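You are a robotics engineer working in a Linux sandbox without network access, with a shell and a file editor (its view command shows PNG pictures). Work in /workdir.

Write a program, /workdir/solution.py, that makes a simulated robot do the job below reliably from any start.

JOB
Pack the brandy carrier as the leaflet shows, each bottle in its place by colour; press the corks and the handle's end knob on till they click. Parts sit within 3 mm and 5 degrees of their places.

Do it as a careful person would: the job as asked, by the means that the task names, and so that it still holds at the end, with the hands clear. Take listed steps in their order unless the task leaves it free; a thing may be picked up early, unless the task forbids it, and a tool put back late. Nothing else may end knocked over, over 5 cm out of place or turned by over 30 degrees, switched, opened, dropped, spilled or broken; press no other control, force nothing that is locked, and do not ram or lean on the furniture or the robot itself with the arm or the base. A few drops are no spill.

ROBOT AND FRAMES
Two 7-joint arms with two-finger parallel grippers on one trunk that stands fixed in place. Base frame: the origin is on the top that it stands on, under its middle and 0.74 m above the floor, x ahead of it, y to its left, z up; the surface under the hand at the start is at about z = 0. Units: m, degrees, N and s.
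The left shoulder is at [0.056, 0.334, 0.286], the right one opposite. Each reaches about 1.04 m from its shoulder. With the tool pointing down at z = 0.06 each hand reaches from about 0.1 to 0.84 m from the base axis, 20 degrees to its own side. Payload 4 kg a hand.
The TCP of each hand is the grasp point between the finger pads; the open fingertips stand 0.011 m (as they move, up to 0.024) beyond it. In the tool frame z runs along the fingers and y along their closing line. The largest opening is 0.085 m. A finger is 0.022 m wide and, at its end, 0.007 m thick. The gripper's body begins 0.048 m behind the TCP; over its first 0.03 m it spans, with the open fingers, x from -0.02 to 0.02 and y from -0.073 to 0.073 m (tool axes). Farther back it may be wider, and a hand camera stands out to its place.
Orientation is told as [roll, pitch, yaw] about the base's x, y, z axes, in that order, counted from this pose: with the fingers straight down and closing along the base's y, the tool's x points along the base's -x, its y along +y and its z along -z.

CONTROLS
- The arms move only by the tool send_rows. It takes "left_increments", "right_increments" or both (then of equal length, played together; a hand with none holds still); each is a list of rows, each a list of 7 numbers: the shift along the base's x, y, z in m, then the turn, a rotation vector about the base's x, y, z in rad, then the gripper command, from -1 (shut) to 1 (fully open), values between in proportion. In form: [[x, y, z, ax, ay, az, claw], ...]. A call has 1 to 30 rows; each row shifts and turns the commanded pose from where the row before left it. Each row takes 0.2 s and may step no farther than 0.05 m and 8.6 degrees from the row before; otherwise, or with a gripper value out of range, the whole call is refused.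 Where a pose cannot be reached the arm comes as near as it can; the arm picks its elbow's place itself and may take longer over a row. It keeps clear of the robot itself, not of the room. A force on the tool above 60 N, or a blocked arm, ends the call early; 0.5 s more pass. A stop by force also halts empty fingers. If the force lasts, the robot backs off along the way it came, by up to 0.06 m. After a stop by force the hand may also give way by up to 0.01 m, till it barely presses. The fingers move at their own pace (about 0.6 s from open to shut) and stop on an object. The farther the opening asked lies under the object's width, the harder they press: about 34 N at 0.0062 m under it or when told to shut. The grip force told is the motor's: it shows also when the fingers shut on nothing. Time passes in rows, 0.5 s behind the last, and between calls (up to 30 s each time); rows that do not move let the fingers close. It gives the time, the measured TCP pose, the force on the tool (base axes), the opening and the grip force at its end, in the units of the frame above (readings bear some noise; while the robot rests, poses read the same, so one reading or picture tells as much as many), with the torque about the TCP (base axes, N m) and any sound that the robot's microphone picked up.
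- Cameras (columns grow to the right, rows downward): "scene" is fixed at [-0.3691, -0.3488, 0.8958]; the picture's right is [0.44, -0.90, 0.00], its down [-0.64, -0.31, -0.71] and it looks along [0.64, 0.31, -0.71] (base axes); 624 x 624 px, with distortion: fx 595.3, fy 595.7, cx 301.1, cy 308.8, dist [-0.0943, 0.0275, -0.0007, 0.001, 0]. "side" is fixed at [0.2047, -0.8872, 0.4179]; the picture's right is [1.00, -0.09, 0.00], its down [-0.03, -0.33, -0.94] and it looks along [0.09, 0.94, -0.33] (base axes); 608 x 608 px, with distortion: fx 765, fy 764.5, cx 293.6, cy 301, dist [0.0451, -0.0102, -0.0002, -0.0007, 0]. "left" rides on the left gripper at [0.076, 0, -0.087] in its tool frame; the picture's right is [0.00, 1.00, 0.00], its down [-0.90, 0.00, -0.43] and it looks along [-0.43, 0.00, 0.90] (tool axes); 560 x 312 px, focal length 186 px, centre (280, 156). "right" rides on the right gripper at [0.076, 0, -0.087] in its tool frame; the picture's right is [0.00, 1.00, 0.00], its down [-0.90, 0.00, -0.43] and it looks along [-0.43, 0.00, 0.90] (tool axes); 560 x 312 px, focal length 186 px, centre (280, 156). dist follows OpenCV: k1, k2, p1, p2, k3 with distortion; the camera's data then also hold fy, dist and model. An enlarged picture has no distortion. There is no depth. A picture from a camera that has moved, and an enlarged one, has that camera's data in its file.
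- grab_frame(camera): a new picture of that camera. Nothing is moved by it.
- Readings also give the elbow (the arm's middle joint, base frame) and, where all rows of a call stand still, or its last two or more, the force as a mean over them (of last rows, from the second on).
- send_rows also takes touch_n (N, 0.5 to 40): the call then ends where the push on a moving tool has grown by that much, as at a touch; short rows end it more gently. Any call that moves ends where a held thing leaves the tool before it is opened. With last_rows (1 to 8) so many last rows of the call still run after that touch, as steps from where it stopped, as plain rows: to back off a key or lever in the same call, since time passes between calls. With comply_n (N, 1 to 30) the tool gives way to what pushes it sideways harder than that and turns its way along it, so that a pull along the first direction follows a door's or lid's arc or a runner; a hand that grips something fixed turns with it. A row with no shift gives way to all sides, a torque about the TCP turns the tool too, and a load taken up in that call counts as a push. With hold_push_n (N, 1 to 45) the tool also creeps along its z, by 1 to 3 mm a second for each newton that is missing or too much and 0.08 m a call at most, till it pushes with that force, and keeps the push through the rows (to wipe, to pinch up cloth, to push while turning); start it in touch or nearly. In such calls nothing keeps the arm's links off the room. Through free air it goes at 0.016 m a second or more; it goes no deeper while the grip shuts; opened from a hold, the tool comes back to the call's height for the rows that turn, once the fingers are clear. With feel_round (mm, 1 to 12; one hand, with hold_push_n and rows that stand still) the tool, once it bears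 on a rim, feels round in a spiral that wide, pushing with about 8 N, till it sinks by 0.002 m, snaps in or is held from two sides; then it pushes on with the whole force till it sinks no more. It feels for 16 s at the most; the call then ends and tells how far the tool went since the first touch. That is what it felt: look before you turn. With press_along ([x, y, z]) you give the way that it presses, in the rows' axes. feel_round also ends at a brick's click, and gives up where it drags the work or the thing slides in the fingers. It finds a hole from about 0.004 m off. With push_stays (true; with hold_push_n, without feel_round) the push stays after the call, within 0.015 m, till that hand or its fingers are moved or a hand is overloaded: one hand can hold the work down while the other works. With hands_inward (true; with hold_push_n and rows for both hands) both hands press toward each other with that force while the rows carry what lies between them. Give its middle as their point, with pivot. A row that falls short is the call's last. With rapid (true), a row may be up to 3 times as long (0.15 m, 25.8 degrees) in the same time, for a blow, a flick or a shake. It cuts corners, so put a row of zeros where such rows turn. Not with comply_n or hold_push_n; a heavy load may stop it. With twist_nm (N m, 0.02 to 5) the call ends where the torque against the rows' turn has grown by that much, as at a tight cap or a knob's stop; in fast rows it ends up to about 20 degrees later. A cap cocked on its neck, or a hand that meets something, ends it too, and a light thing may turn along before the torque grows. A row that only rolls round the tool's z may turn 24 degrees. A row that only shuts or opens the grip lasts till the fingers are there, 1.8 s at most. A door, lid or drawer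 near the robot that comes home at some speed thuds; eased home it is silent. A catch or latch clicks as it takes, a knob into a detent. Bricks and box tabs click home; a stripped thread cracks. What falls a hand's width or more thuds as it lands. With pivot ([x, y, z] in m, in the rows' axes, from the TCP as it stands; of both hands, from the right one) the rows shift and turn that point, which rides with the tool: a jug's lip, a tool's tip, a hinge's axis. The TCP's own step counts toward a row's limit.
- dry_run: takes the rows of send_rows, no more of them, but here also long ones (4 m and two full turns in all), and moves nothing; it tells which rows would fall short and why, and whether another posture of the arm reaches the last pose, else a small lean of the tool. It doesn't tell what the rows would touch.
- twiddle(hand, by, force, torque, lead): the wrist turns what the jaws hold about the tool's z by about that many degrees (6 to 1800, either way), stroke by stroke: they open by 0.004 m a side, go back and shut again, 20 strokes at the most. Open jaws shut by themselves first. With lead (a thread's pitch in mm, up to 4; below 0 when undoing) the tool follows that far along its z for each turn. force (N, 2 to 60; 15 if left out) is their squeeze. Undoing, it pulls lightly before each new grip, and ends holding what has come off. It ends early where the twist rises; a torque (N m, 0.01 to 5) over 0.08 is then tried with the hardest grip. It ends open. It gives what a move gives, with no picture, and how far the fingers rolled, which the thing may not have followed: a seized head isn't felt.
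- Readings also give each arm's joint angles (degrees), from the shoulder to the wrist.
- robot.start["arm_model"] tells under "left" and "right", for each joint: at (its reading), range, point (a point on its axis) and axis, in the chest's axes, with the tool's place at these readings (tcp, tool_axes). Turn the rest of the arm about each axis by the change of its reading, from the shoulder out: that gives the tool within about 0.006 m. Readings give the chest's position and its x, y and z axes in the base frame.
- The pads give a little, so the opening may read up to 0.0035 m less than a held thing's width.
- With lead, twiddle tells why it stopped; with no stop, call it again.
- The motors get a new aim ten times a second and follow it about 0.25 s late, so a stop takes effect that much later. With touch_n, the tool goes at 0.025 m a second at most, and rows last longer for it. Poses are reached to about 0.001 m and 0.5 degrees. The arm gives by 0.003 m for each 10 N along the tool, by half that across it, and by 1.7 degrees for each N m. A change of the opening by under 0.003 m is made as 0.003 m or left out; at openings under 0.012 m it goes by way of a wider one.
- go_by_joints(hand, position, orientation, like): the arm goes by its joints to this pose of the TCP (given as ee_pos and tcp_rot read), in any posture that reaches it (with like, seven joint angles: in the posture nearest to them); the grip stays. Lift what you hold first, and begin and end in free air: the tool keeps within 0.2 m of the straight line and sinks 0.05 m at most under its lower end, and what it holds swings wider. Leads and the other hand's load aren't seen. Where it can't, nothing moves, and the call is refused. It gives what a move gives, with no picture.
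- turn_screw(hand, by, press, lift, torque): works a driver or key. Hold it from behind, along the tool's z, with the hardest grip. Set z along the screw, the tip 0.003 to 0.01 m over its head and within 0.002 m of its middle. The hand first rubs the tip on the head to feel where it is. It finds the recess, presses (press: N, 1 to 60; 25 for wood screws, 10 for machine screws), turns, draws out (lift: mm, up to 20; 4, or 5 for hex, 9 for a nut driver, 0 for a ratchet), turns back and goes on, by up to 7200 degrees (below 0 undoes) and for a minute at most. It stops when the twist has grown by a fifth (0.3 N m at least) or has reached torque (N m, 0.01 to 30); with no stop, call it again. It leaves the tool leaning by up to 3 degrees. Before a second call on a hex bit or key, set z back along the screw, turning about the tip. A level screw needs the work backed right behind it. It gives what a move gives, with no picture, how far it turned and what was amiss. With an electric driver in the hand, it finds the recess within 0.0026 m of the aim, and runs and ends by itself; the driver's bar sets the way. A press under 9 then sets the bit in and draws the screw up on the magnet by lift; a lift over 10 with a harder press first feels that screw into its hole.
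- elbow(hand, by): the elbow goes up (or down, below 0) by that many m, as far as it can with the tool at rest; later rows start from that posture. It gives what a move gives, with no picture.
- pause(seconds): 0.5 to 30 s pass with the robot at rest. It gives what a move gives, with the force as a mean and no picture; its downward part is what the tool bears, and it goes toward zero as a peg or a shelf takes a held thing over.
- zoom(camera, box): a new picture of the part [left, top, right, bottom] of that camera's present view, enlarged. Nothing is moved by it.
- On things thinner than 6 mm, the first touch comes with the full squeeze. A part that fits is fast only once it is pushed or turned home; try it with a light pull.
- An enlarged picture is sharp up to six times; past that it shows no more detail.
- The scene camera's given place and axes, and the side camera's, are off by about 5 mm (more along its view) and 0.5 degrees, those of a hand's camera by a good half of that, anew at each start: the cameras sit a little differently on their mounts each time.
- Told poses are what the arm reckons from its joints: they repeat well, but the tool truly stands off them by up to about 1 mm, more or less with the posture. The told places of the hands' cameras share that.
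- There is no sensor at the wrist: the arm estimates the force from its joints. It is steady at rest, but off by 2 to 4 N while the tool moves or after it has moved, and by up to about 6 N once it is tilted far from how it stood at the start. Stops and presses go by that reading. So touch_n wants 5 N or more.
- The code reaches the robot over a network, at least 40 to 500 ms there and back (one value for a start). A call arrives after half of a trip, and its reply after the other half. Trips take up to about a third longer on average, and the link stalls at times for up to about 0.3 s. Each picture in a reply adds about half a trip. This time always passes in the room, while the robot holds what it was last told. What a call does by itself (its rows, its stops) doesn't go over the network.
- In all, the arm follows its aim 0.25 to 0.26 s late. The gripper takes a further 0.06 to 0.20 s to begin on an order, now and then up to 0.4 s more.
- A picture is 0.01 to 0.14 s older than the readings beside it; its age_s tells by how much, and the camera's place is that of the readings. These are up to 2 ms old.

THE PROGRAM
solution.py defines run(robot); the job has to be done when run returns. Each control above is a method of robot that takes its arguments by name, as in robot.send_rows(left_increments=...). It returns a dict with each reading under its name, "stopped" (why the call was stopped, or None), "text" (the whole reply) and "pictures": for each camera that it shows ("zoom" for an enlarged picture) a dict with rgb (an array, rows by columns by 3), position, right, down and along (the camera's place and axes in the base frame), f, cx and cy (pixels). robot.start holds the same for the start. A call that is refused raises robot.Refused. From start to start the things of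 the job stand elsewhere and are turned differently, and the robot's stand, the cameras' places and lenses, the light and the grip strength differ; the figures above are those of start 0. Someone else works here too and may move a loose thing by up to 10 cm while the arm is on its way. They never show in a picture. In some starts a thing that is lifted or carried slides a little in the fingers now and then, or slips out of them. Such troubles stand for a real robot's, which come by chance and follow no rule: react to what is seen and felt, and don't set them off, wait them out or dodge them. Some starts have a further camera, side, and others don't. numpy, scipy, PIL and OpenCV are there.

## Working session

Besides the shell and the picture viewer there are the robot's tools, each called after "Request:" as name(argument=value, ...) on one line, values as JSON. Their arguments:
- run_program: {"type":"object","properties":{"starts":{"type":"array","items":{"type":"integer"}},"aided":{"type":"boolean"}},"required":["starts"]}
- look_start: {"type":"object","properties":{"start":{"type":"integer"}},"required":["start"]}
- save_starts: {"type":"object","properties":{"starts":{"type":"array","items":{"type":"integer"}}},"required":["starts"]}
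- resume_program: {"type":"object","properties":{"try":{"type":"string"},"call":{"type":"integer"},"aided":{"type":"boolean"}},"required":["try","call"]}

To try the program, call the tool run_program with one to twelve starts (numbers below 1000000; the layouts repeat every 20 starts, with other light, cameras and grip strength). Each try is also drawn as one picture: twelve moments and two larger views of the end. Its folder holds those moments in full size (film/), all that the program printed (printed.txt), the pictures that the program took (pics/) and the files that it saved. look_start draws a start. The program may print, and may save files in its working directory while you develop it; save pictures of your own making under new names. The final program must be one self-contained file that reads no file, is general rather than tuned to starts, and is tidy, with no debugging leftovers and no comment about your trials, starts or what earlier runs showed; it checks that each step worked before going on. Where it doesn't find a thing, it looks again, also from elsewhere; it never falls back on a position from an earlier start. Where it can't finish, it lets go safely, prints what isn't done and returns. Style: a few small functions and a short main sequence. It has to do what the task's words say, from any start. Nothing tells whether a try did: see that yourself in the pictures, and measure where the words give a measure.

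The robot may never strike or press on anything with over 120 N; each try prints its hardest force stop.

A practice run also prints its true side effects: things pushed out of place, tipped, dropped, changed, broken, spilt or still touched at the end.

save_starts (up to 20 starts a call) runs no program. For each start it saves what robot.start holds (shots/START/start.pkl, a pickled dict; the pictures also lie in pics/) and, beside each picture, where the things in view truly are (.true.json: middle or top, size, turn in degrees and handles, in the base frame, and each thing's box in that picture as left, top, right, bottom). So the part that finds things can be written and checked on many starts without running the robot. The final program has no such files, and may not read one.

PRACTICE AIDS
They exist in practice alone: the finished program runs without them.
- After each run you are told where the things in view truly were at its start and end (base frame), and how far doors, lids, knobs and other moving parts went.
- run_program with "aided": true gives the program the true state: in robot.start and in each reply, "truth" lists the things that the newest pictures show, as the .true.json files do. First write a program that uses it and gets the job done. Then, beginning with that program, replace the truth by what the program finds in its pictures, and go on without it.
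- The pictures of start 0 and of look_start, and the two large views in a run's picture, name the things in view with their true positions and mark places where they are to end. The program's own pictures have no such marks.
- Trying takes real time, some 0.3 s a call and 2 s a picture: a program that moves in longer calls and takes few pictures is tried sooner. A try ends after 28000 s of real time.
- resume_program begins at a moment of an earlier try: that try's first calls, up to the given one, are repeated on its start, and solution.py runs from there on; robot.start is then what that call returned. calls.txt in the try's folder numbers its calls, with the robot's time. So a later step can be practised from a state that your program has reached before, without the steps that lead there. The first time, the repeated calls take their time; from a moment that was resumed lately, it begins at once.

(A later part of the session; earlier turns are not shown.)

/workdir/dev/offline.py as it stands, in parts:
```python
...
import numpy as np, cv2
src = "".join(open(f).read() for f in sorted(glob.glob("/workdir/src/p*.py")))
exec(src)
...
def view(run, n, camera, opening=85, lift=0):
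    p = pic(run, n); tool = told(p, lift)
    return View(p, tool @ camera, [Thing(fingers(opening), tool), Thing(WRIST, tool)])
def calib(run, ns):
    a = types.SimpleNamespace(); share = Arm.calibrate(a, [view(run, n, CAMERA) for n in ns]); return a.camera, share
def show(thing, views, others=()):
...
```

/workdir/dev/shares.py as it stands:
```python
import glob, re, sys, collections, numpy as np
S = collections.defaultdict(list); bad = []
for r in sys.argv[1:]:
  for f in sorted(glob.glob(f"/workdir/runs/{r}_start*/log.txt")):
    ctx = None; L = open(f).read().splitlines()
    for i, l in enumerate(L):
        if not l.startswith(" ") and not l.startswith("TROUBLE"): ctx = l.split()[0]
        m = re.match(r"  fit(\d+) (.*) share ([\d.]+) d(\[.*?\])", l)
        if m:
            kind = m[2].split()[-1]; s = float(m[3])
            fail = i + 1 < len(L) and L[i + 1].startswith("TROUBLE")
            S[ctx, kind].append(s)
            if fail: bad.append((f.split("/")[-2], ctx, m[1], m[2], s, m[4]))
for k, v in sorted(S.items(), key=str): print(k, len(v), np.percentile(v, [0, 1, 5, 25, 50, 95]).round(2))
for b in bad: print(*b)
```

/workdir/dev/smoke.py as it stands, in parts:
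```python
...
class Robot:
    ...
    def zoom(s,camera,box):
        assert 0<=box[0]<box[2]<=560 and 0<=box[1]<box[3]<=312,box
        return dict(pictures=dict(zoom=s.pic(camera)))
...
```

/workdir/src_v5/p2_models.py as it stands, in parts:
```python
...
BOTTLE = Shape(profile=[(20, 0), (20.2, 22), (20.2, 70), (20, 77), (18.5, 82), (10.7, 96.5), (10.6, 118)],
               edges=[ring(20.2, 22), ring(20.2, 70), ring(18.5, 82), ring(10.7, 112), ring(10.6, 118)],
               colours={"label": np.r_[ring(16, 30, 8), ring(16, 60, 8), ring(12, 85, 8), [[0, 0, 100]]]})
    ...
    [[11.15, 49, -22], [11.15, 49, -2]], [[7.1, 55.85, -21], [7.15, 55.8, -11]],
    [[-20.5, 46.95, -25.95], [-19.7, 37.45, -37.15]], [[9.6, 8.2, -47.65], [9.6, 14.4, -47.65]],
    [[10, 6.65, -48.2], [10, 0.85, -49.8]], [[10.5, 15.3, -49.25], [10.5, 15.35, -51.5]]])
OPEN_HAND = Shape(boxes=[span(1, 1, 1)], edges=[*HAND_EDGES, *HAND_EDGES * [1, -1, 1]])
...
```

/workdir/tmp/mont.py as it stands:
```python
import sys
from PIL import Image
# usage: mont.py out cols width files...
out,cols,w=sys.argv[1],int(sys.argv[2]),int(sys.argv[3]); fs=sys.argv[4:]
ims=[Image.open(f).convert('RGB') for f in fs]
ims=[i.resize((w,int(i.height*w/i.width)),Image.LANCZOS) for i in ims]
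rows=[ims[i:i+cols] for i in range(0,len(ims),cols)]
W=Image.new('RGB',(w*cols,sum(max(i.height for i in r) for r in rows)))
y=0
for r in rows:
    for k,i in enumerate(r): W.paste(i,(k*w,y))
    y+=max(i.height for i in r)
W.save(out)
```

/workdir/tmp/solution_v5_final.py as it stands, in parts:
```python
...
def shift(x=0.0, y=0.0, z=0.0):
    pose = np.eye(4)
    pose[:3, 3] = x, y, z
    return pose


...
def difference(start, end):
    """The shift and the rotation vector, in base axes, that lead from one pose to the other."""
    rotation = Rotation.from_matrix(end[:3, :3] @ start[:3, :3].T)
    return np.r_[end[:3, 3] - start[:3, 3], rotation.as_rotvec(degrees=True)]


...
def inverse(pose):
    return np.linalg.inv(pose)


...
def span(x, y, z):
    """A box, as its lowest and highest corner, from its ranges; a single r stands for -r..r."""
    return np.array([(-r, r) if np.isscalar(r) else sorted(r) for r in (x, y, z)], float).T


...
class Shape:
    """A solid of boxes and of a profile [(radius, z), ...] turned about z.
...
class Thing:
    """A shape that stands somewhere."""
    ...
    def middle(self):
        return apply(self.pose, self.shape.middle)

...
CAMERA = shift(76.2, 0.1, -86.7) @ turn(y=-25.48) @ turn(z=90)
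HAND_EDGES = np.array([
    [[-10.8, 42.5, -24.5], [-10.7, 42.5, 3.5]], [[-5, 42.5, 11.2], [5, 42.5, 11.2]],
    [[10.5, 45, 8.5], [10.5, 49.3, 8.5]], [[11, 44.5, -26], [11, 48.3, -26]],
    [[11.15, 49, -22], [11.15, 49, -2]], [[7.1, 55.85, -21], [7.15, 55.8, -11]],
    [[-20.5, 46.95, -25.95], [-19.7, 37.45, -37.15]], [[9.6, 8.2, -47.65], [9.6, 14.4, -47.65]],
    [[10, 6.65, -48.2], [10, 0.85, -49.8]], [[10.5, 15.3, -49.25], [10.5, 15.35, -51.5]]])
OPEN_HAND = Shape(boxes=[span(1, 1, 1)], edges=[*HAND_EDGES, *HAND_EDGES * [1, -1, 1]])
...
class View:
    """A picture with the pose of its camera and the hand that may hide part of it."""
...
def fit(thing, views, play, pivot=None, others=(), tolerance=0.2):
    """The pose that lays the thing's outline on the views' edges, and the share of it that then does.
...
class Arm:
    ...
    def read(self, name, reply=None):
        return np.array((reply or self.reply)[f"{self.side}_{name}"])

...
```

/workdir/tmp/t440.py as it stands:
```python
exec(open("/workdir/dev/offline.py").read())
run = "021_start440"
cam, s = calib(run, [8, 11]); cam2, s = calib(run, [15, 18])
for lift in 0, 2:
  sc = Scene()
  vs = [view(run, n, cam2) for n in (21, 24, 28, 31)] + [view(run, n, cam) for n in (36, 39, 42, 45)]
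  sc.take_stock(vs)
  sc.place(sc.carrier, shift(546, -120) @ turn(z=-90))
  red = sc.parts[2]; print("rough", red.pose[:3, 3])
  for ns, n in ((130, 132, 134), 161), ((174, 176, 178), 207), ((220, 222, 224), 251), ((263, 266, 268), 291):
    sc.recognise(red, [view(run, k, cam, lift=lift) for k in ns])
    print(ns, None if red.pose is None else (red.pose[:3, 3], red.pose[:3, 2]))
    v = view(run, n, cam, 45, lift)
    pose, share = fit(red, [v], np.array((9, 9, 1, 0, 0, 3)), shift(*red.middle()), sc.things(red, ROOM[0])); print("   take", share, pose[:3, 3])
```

View /workdir/tmp/m.jpg

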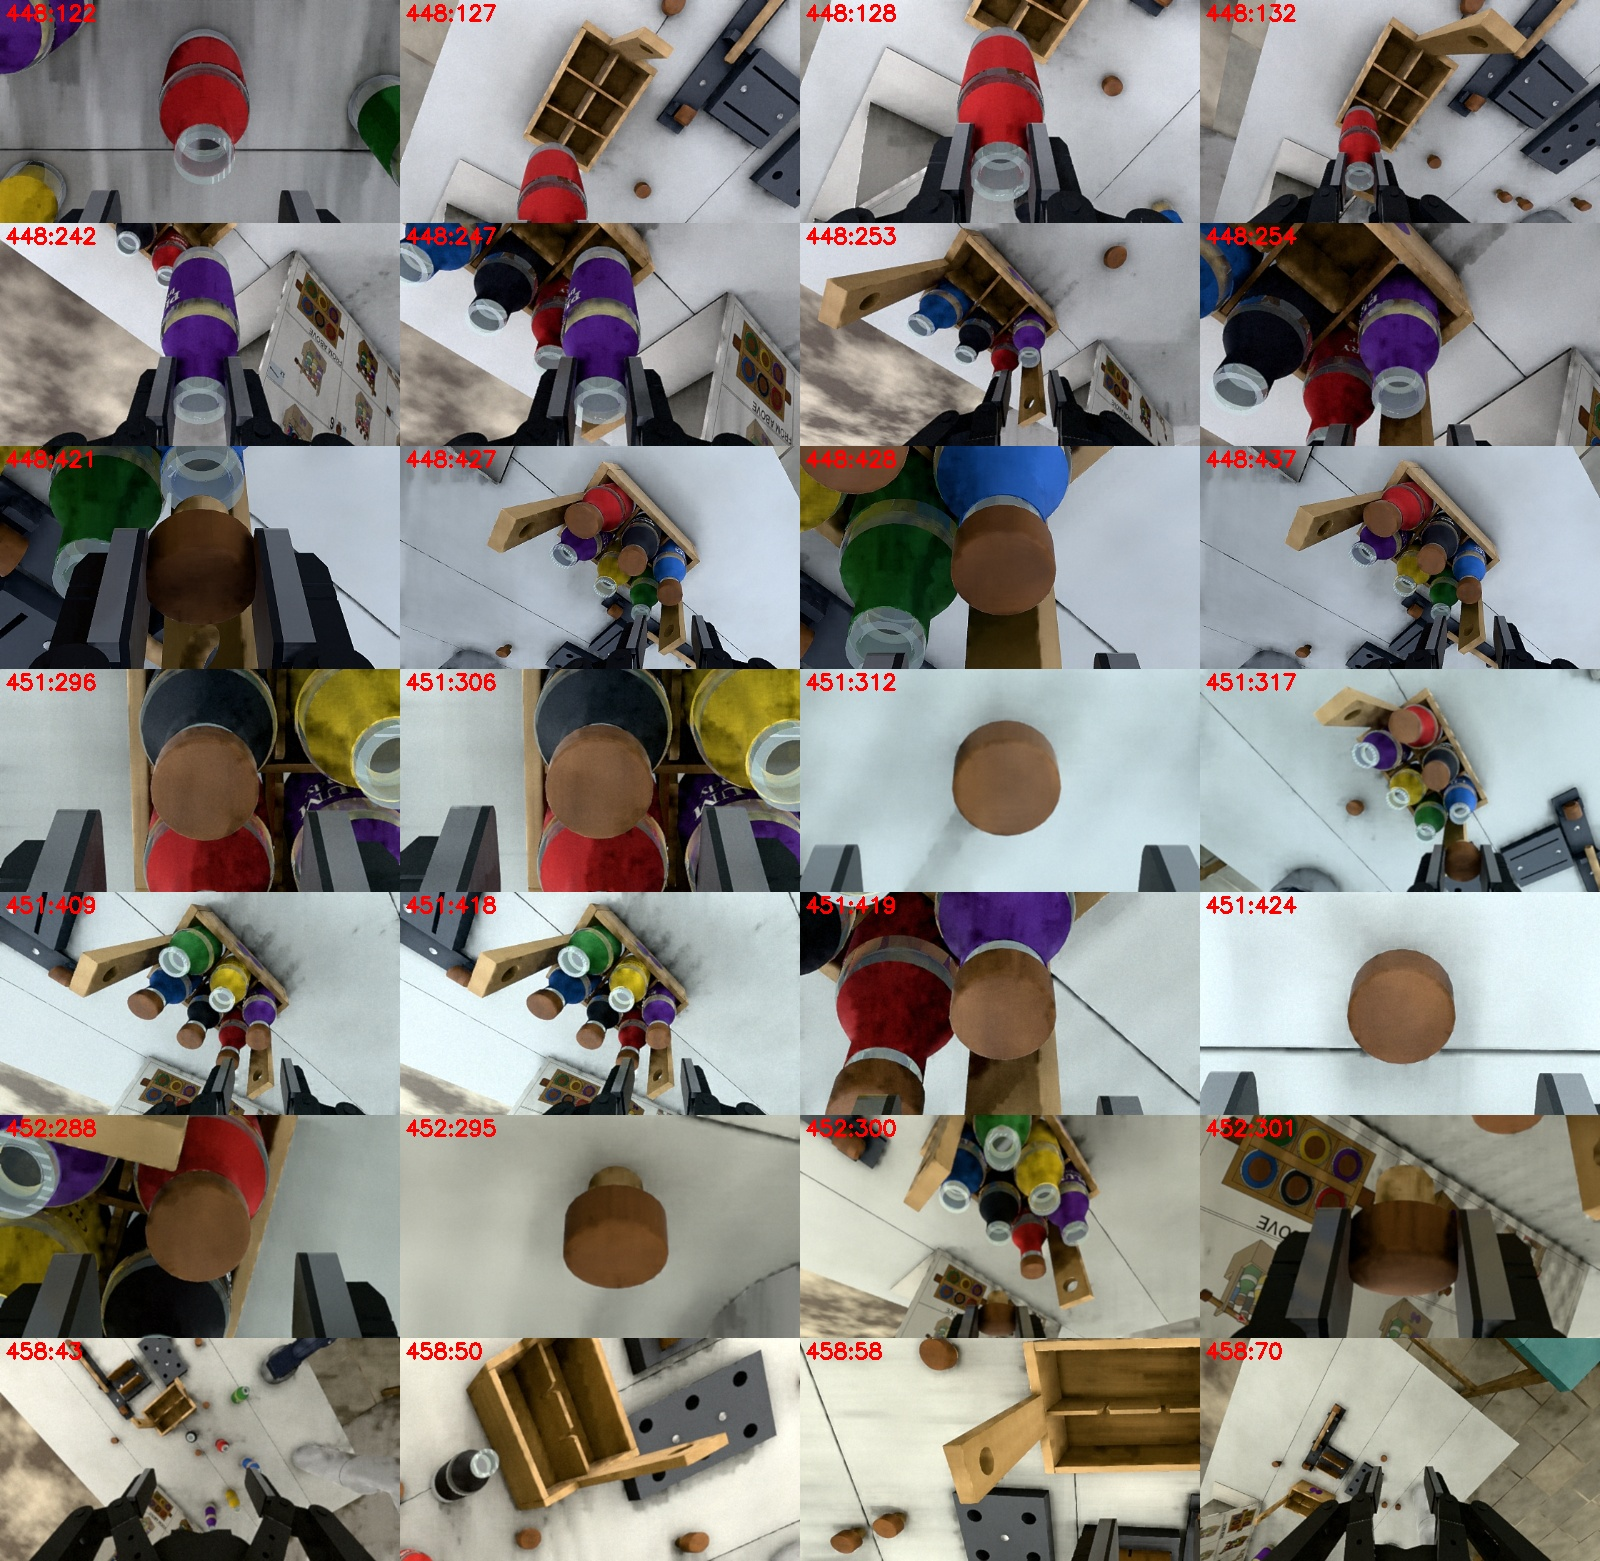

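```bash
cd /workdir && cat > dev/troubles.py <<'EOF'
"""Montage of the four pictures before each look round (but the first) and the one after it."""
import glob, sys, cv2, numpy as np
rows = []
for run in sys.argv[1:]:
    d = f"/workdir/runs/{run}"
    pics = sorted((int(f.split("/")[-1][:3]), f) for f in glob.glob(d + "/pics/*.png"))[4:]
    starts = [i for i, p in enumerate(pics) if "right" in p[1] and "zoom" in pics[i - 1][1]][1:]
    for i in starts:
        ims = []
        for n, f in [pics[i - 4], pics[i - 3], pics[i - 1], pics[min(i + 8, len(pics) - 1)]]:
            im = cv2.resize(cv2.imread(f), (400, 223)); cv2.putText(im, f"{run[-3:]}:{n}", (5, 20), 0, .7, (0, 0, 255), 2); ims.append(im)
        rows.append(np.hstack(ims))
cv2.imwrite("/workdir/tmp/m.jpg", np.vstack(rows))
EOF
python3 dev/troubles.py 021_start448 021_start451 021_start452
```

```text
(no output)
```

View /workdir/tmp/m.jpg

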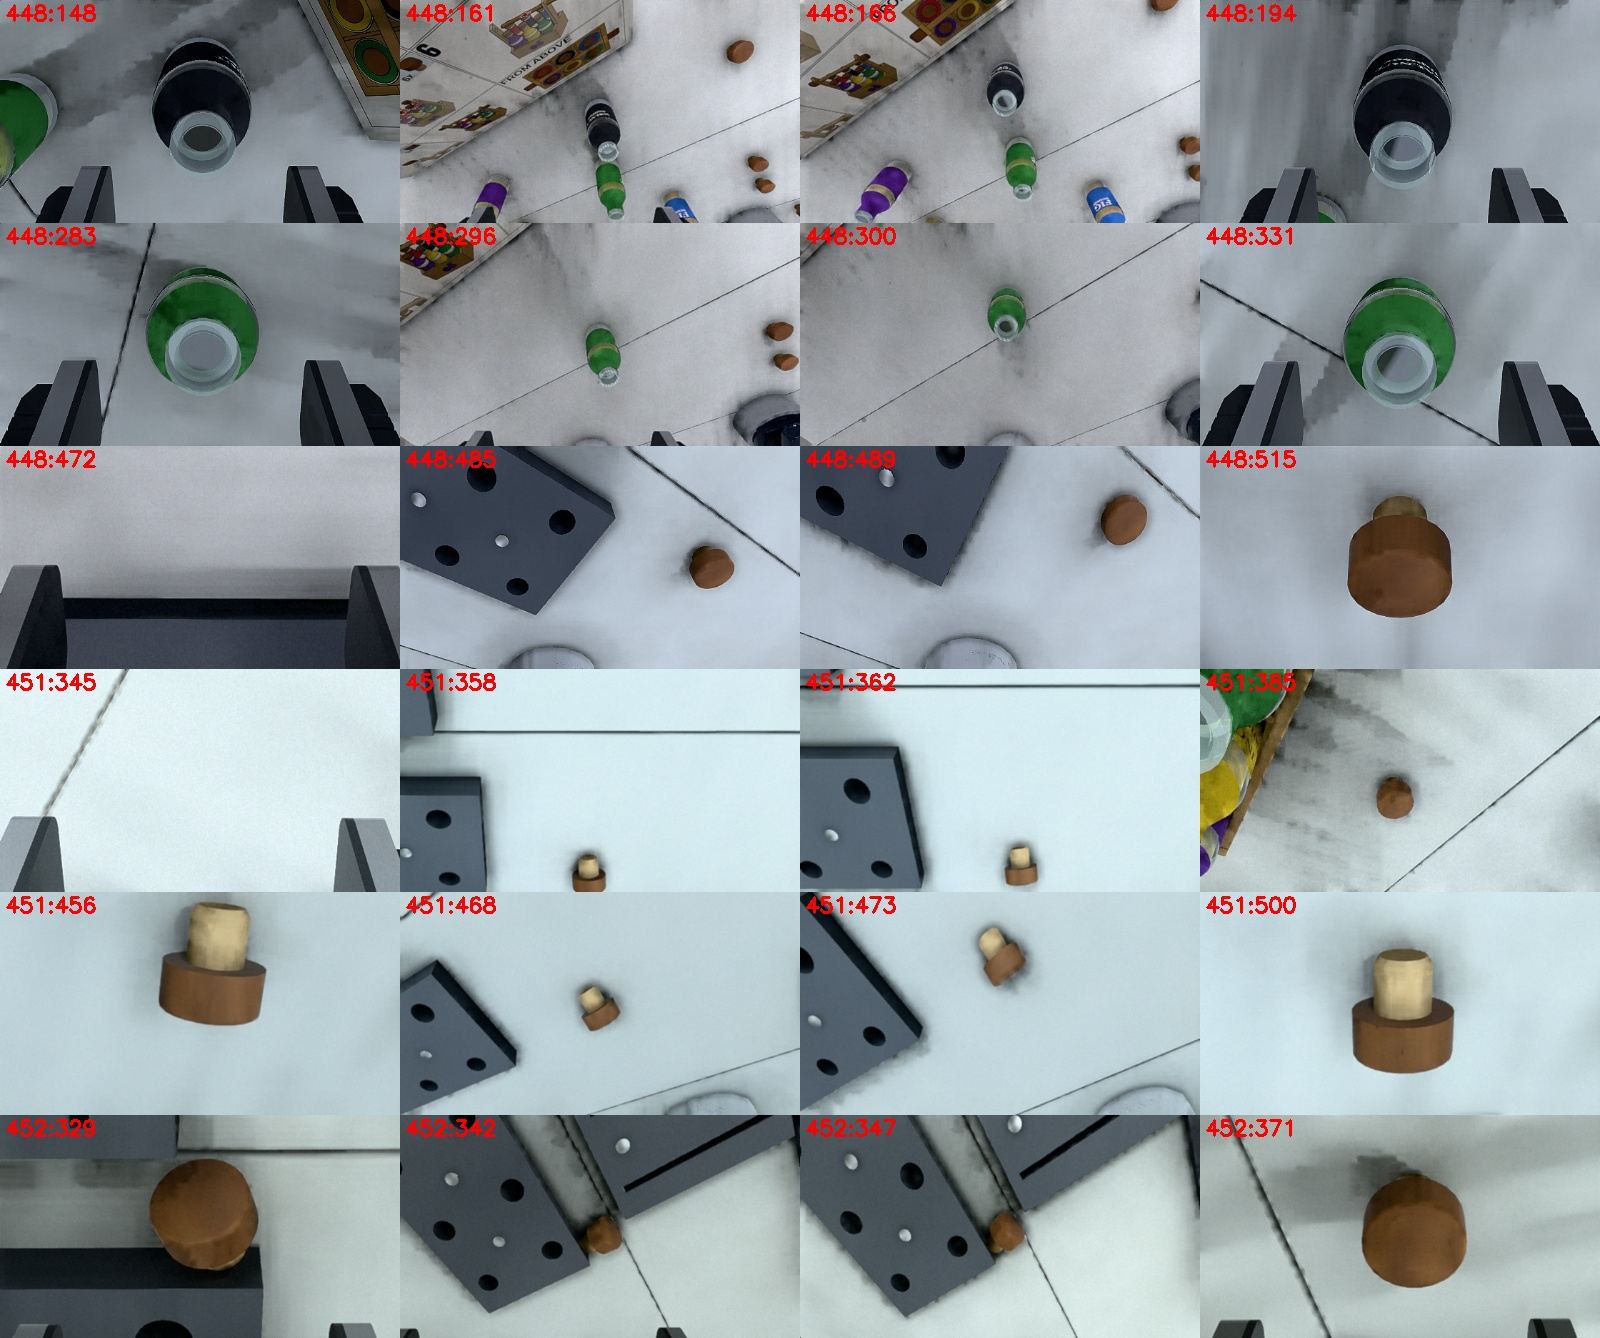

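```bash
cd /workdir && export OMP_NUM_THREADS=1 OPENBLAS_NUM_THREADS=1; cat > tmp/tcal.py <<'EOF'
exec(open("/workdir/dev/offline.py").read())
D = []
for d in sorted(glob.glob("/workdir/runs/02[01]_start*") + glob.glob("/workdir/runs/019_start*")):
    run = d.split("/")[-1]
    ns = sorted(int(f.split("/")[-1][:3]) for f in glob.glob(d + "/pics/*zoom.png"))[:4]
    for pair in ns[:2], ns[2:]:
        cam, s = calib(run, pair); x = difference(CAMERA, cam); D.append(x)
        singles = [difference(CAMERA, calib(run, [n])[0]) for n in pair]
        if abs(x[3:]).max() > 0.55 or abs(singles[0] - singles[1])[3:].max() > 0.3: print(run, pair, round(s, 2), x, singles[0][3:], singles[1][3:])
D = np.array(D); print(D.mean(0), D.std(0)); print(np.corrcoef(D.T).round(2))
EOF
time python3 tmp/tcal.py
```

```text
019_start402 [15, 18] 0.92 [ 1.9  -1.62 -1.87 -0.08 -0.35  0.13] [-0.03  0.06  0.11] [-0.07 -0.37  0.13]
019_start413 [15, 18] 0.86 [ 3.56  2.58 -2.13  0.01 -0.23 -0.09] [-0.11  0.33 -0.04] [ 0.01 -0.25 -0.09]
019_start414 [15, 18] 0.86 [ 0.53  4.7   0.07 -0.62  0.1   0.11] [-0.62  0.09  0.12] [-0.63  0.11  0.11]
020_start420 [15, 18] 0.84 [ 0.68 -1.59 -0.68  0.2  -0.09 -0.05] [ 0.25  0.43 -0.11] [ 0.2  -0.29  0.01]
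021_start440 [8, 11] 0.89 [ 6.47 -0.87 -1.2   0.06 -0.8  -0.02] [-0.02  0.06  0.01] [ 0.07 -0.84 -0.02]
021_start448 [15, 18] 0.93 [ 1.84 -0.39 -0.53 -0.03 -0.63 -0.03] [-0.05 -0.62 -0.03] [ 0.   -0.67 -0.02]
021_start452 [8, 11] 0.91 [-2.69  1.65  2.09  0.11 -0.63 -0.32] [ 0.22 -0.13 -0.32] [ 0.07 -0.68 -0.3 ]
021_start459 [8, 11] 0.86 [-1.54  0.72  2.4   0.14  0.61  0.16] [0.13 0.61 0.17] [0.21 0.62 0.24]
[ 0.29 -0.    0.27  0.02 -0.01  0.01] [2.21 1.72 2.72 0.19 0.28 0.15]
[[ 1.   -0.01 -0.35  0.03 -0.33  0.02]
 [-0.01  1.    0.02 -0.2   0.13 -0.04]
 [-0.35  0.02  1.    0.02  0.1  -0.09]
 [ 0.03 -0.2   0.02  1.   -0.02 -0.01]
 [-0.33  0.13  0.1  -0.02  1.    0.11]
 [ 0.02 -0.04 -0.09 -0.01  0.11  1.  ]]
real	0m56.858s
user	0m50.376s
sys	0m12.017s
```

```bash
cd /workdir && export OMP_NUM_THREADS=1 OPENBLAS_NUM_THREADS=1 && cat > tmp/tcal2.py <<'EOF'
exec(open("/workdir/dev/offline.py").read())
rows = []
for run, pair in ("021_start440", (8, 11)), ("021_start452", (8, 11)):
    for n in pair:
        cam, s = calib(run, [n]); v = view(run, n, CAMERA)
        v = View(dict(rgb=v.rgb, f=v.focal, cx=v.centre[0] + 0.5, cy=v.centre[1] + 0.5), shift())
        print(run, n, round(s, 3), difference(CAMERA, cam))
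        rows.append(show(Thing(OPEN_HAND, inverse(cam)), [v]))
cv2.imwrite("/workdir/tmp/m.jpg", np.vstack([np.hstack(rows[:2]), np.hstack(rows[2:])]))
EOF
python3 tmp/tcal2.py
```

```text
021_start440 8 0.847 [ 5.28 -0.91 -1.95 -0.02  0.06  0.01]
021_start440 11 0.894 [ 6.54 -0.87 -1.17  0.07 -0.84 -0.02]
021_start452 8 0.854 [-3.33  1.78  1.74  0.22 -0.13 -0.32]
021_start452 11 0.887 [-2.63  1.63  2.12  0.07 -0.68 -0.3 ]
```

View /workdir/tmp/m.jpg

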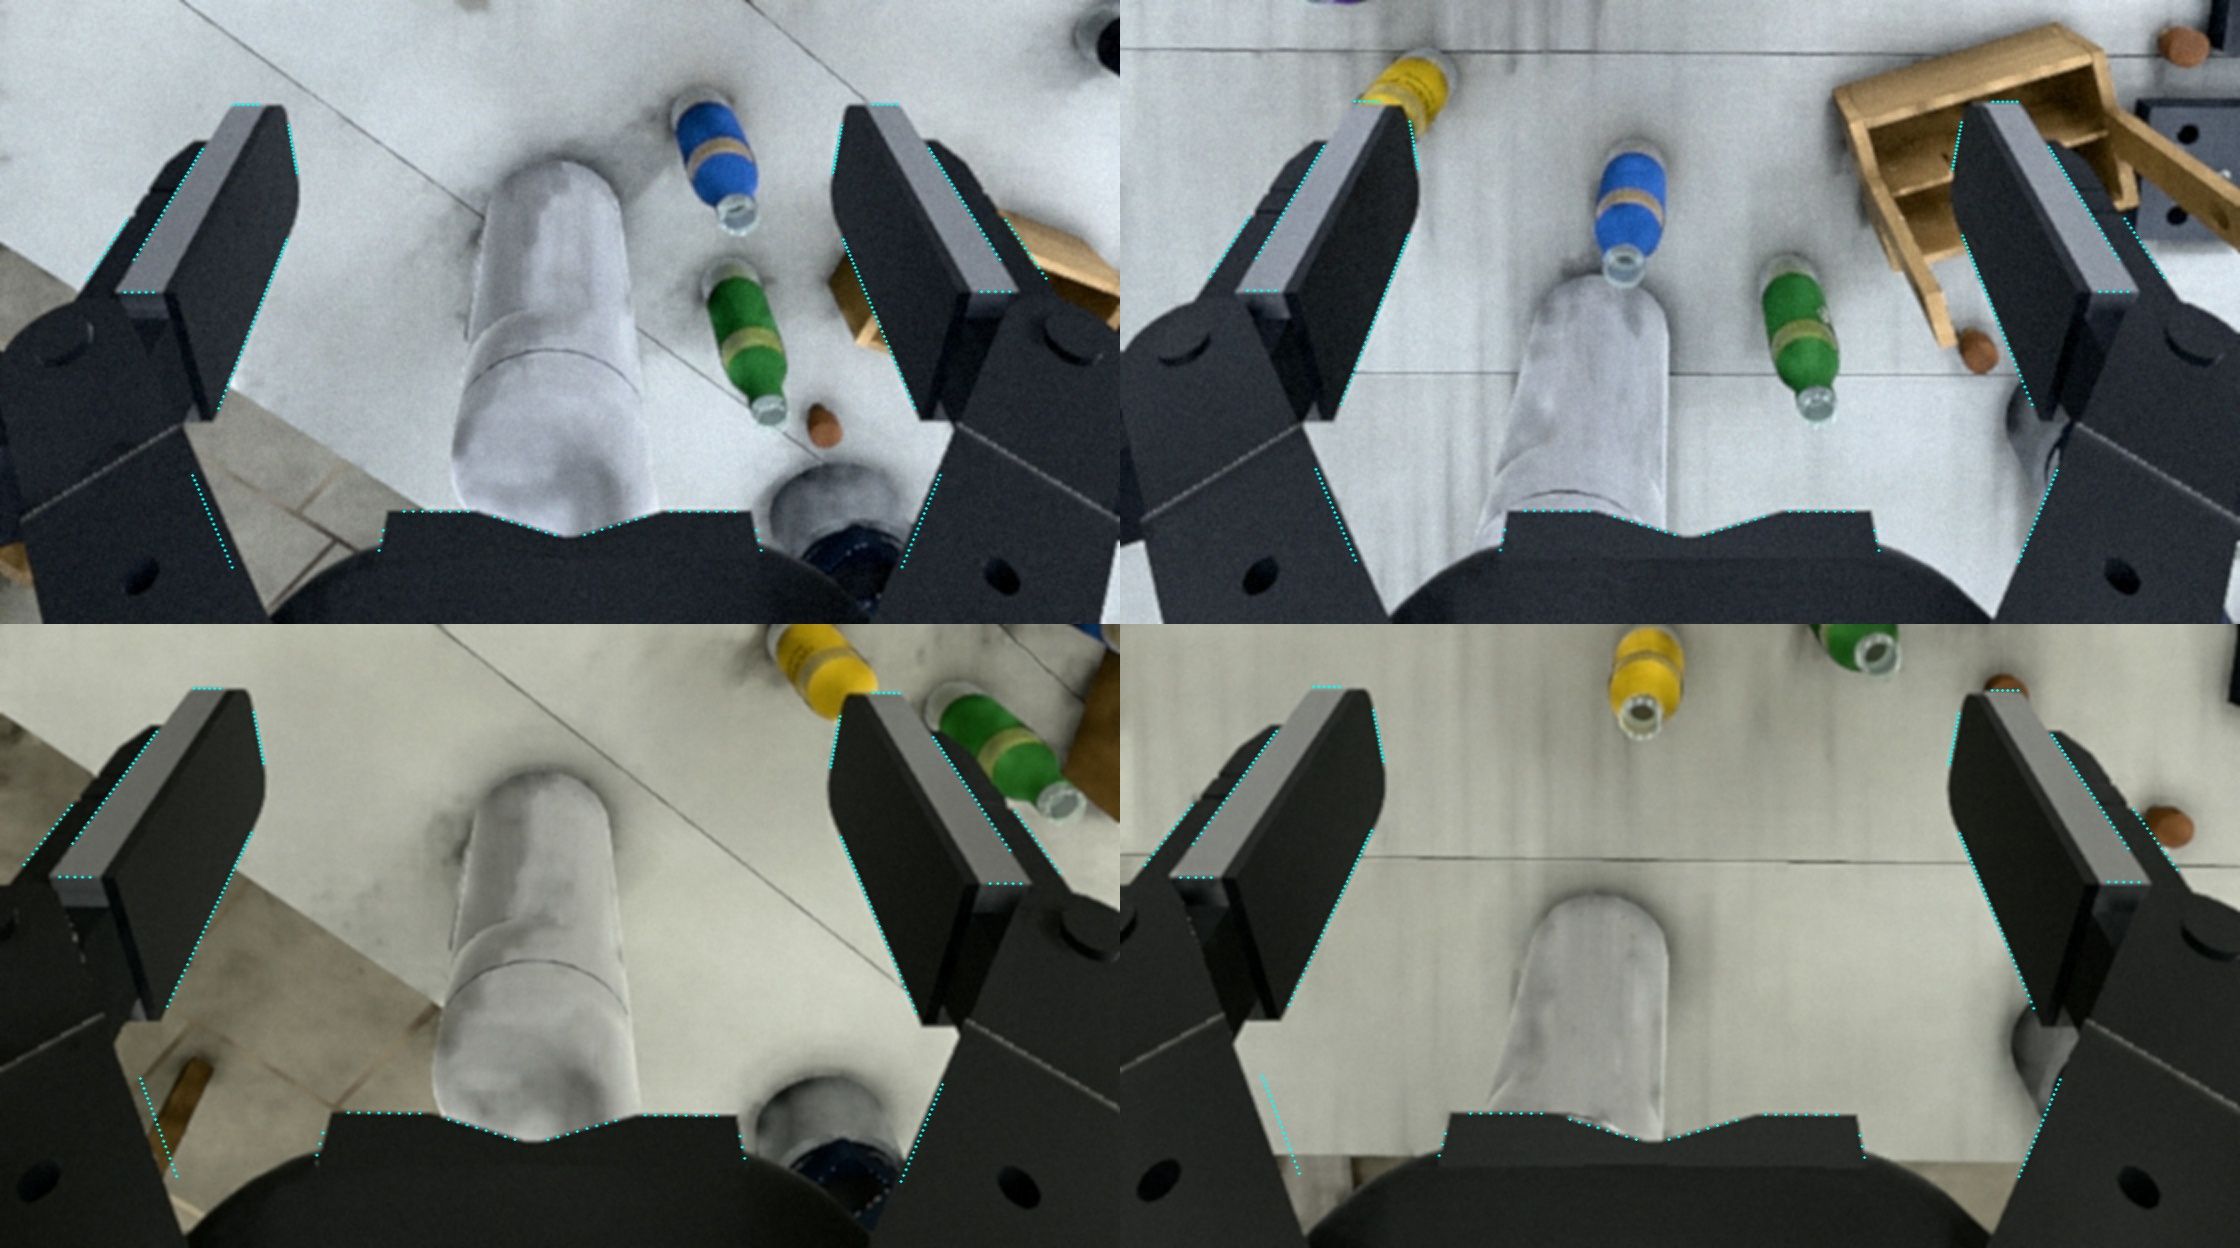

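```bash
cd /workdir && export OMP_NUM_THREADS=1 OPENBLAS_NUM_THREADS=1 && cat > tmp/tcal3.py <<'EOF'
exec(open("/workdir/dev/offline.py").read())
import pickle
E = np.delete(HAND_EDGES, 6, 0)
OPEN_HAND = Shape(boxes=[span(1, 1, 1)], edges=[*E, *E * [1, -1, 1]])
D = []; S = []; out = []
for d in sorted(glob.glob("/workdir/runs/02[01]_start*") + glob.glob("/workdir/runs/019_start*")):
    run = d.split("/")[-1]
    ns = sorted(int(f.split("/")[-1][:3]) for f in glob.glob(d + "/pics/*zoom.png"))[:4]
    for pair in ns[:2], ns[2:]:
        cam, s = calib(run, pair); x = difference(CAMERA, cam); D.append(x); out.append((run, pair, cam))
        singles = [difference(CAMERA, calib(run, [n])[0]) for n in pair]; S.append(singles[0] - singles[1])
        if abs(x[3:]).max() > 0.55 or abs(singles[0] - singles[1])[3:].max() > 0.2 or s < 0.9: print(run, pair, round(s, 2), x, singles[0][3:], singles[1][3:])
D = np.array(D); print(D.mean(0), D.std(0)); print(np.corrcoef(D.T).round(2)); print("single diffs", np.std(S, 0))
pickle.dump(out, open("/workdir/tmp/cals.pkl", "wb"))
EOF
time python3 tmp/tcal3.py
```

```text
019_start406 [8, 11] 0.97 [-4.14  3.29  1.74  0.17  0.24  0.07] [ 0.16  0.32 -0.  ] [0.14 0.07 0.13]
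019_start413 [8, 11] 0.98 [-0.5   1.16  5.07  0.04 -0.    0.1 ] [0.03 0.02 0.1 ] [ 0.02 -0.25  0.2 ]
019_start414 [15, 18] 0.99 [ 0.53  4.7   0.07 -0.62  0.1   0.11] [-0.62  0.09  0.12] [-0.63  0.11  0.11]
020_start432 [8, 11] 0.98 [ 0.57  0.25 -0.21  0.39  0.13  0.01] [ 0.39  0.1  -0.  ] [ 0.34 -0.24  0.09]
021_start440 [8, 11] 0.98 [ 5.25 -0.85 -1.96  0.01  0.08  0.04] [0.   0.16 0.01] [ 0.01 -0.12  0.05]
021_start446 [8, 11] 0.98 [-0.9  -0.89 -0.65  0.14  0.21  0.12] [0.15 0.27 0.1 ] [0.15 0.06 0.19]
[ 0.23 -0.01  0.23  0.02  0.03  0.01] [2.17 1.72 2.75 0.19 0.21 0.16]
[[ 1.   -0.01 -0.34  0.03 -0.27  0.05]
 [-0.01  1.    0.02 -0.19  0.15 -0.03]
 [-0.34  0.02  1.    0.02 -0.01 -0.08]
 [ 0.03 -0.19  0.02  1.   -0.09  0.  ]
 [-0.27  0.15 -0.01 -0.09  1.    0.07]
 [ 0.05 -0.03 -0.08  0.    0.07  1.  ]]
single diffs [0.13 0.09 0.08 0.03 0.1  0.04]
real	0m51.994s
user	0m47.009s
sys	0m10.231s
```

```bash
cd /workdir && export OMP_NUM_THREADS=1 OPENBLAS_NUM_THREADS=1 && python3 - <<'EOF'
p="/workdir/src/p2_models.py"
import glob
for p in glob.glob("/workdir/src/p*.py"):
    s=open(p).read()
    old='''    [[-20.5, 46.95, -25.95], [-19.7, 37.45, -37.15]], [[9.6, 8.2, -47.65], [9.6, 14.4, -47.65]],
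    [[10, 6.65, -48.2], [10, 0.85, -49.8]], [[10.5, 15.3, -49.25], [10.5, 15.35, -51.5]]])'''
    new='''    [[9.6, 8.2, -47.65], [9.6, 14.4, -47.65]], [[10, 6.65, -48.2], [10, 0.85, -49.8]],
    [[10.5, 15.3, -49.25], [10.5, 15.35, -51.5]]])'''
    if old in s: open(p,"w").write(s.replace(old,new)); print("done",p)
EOF
python3 tmp/t440.py
cat > tmp/t448.py <<'EOF'
exec(open("/workdir/dev/offline.py").read())
for run, cal, items in (("021_start440", (8, 11), [(117, 347, 353), (161, 347, 353), (207, 347, 353), (251, 347, 353)]),
                        ("021_start448", (8, 11), [(122, 318, 307), (148, 386, 167), (194, 386, 167), (283, 292, 199), (331, 292, 199)]),
                        ("021_start448", (15, 18), [(122, 318, 307), (148, 386, 167), (194, 386, 167), (283, 292, 199), (331, 292, 199)])):
    cam, s = calib(run, cal); print(run, cal, difference(CAMERA, cam))
    for n, x, y in items:
        v = view(run, n, cam, 45); th = Thing(BOTTLE, shift(x, y, 0))
        print("  ", n, *[(round(float(sh), 2), (p[:3, 3] - [x, y, 0]).round(1)) for p, sh in (fit(th, [v], np.array(play), shift(*th.middle())) for play in ((9, 9, 1, 0, 0, 3), (9, 9, 3, 0, 0, 3)))])
EOF
python3 tmp/t448.py
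```

```text
done /workdir/src/p2_models.py
rough [348. 352.   0.]
(130, 132, 134) (array([347.39, 353.44,   0.  ]), array([0., 0., 1.]))
   take 0.7992125984251969 [347.36 353.33  -0.61]
(174, 176, 178) (array([347.15, 353.29,   0.  ]), array([0., 0., 1.]))
   take 0.8307086614173228 [347.39 353.24  -0.75]
(220, 222, 224) (array([347.34, 353.32,   0.  ]), array([0., 0., 1.]))
   take 0.8385826771653543 [347.09 353.17  -0.7 ]
(263, 266, 268) (array([347.34, 353.57,   0.  ]), array([0., 0., 1.]))
   take 0.8385826771653543 [347.02 353.54  -0.67]
rough [348. 352.   0.]
(130, 132, 134) (array([346.89, 353.46,   0.  ]), array([0., 0., 1.]))
   take 0.83399209486166 [347.3  353.54   0.47]
(174, 176, 178) (array([346.72, 353.26,   0.  ]), array([0., 0., 1.]))
   take 0.8274509803921568 [347.5  353.45   0.29]
(220, 222, 224) (array([346.98, 353.35,   0.  ]), array([0., 0., 1.]))
   take 0.8196078431372549 [347.27 353.05   0.39]
(263, 266, 268) (array([346.88, 353.53,   0.  ]), array([0., 0., 1.]))
   take 0.8458498023715415 [346.86 353.4    0.41]
021_start440 (8, 11) [ 5.25 -0.85 -1.96  0.01  0.08  0.04]
   117 (0.81, array([-0.1,  0.1, -0.7])) (0.82, array([-0.1,  0. , -1.3]))
   161 (0.82, array([ 0.4,  0.3, -0.6])) (0.84, array([ 0.3,  0.4, -1. ]))
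   207 (0.84, array([ 0.4,  0.2, -0.8])) (0.84, array([ 0.5,  0.4, -1.4]))
   251 (0.82, array([ 0.1,  0.2, -0.7])) (0.82, array([ 0.2,  0.1, -1.1]))
021_start448 (8, 11) [-0.78  0.65  5.58  0.19  0.03  0.04]
   122 (0.81, array([ 1.3,  0.1, -0.3])) (0.81, array([ 1.2,  0.1, -0.4]))
   148 (0.5, array([ 0. , -0.1, -0.4])) (0.66, array([-0.2, -0.6, -5.4]))
   194 (0.57, array([-0.1, -0.1, -0.4])) (0.77, array([-0.5, -0.2, -5.3]))
   283 (0.61, array([ 0. ,  1.4, -0.8])) (0.87, array([ 0.2,  1.2, -5. ]))
   331 (0.67, array([ 0.4,  0.6, -0.6])) (0.82, array([ 0.3,  0.5, -4.8]))
021_start448 (15, 18) [ 0.99 -0.37 -1.04 -0.01 -0.01 -0.03]
   122 (0.43, array([1.3, 0.3, 0.7])) (0.8, array([2.7, 0.3, 5.9]))
   148 (0.73, array([-0.3, -0.3,  0.1])) (0.72, array([-0.3, -0.3,  0.3]))
   194 (0.81, array([-0.4,  0.1,  0.4])) (0.8, array([-0.4,  0.1,  0.6]))
   283 (0.86, array([0.1, 0.2, 0.4])) (0.85, array([0.1, 0.3, 1. ]))
   331 (0.89, array([-0.6,  0.3,  0.4])) (0.89, array([-0.5,  0.3,  0.8]))
```

```bash
cd /workdir && python3 dev/troubles.py 021_start455 021_start456 021_start446
```

```text
(no output)
```

View /workdir/tmp/m.jpg

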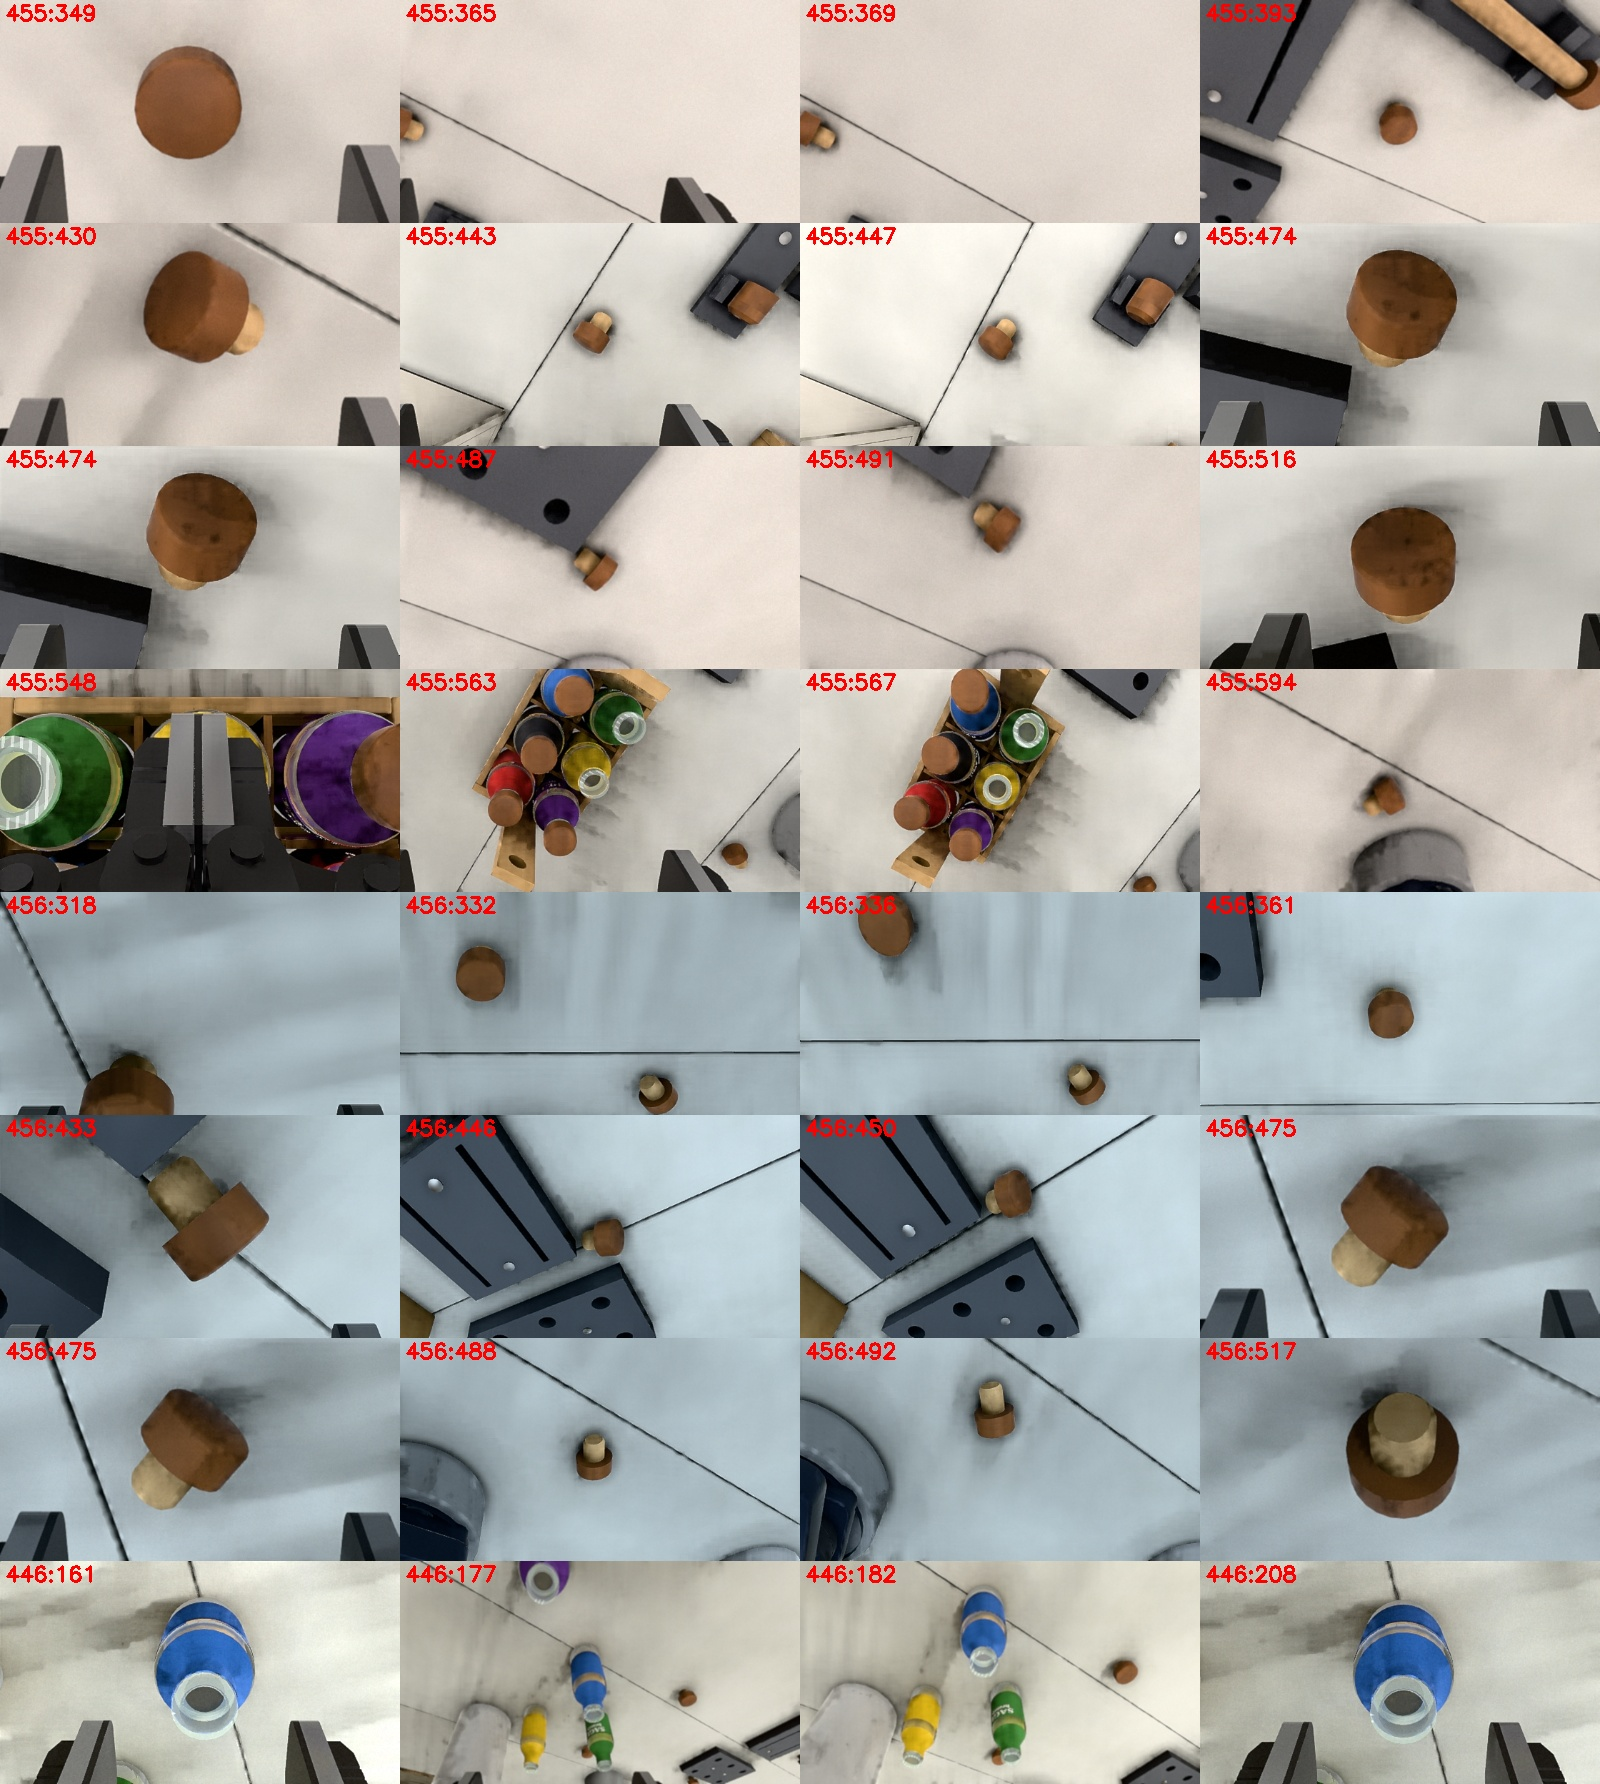

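```bash
cd /workdir && P=runs/021_start455/pics; F=$(ls $P/5[1-4]*_zoom.png | tail -8); echo $F; python3 tmp/mont.py tmp/m.jpg 4 420 $F; sed -n 1,3p runs/021_start455/calls.txt; wc -l runs/021_start455/calls.txt
```

```text
runs/021_start455/pics/535_zoom.png runs/021_start455/pics/536_zoom.png runs/021_start455/pics/541_zoom.png runs/021_start455/pics/542_zoom.png runs/021_start455/pics/544_zoom.png runs/021_start455/pics/545_zoom.png runs/021_start455/pics/547_zoom.png runs/021_start455/pics/548_zoom.png
1 0.8 s send_rows
2 8.1 s go_by_joints
3 9.2 s send_rows
730 runs/021_start455/calls.txt
```

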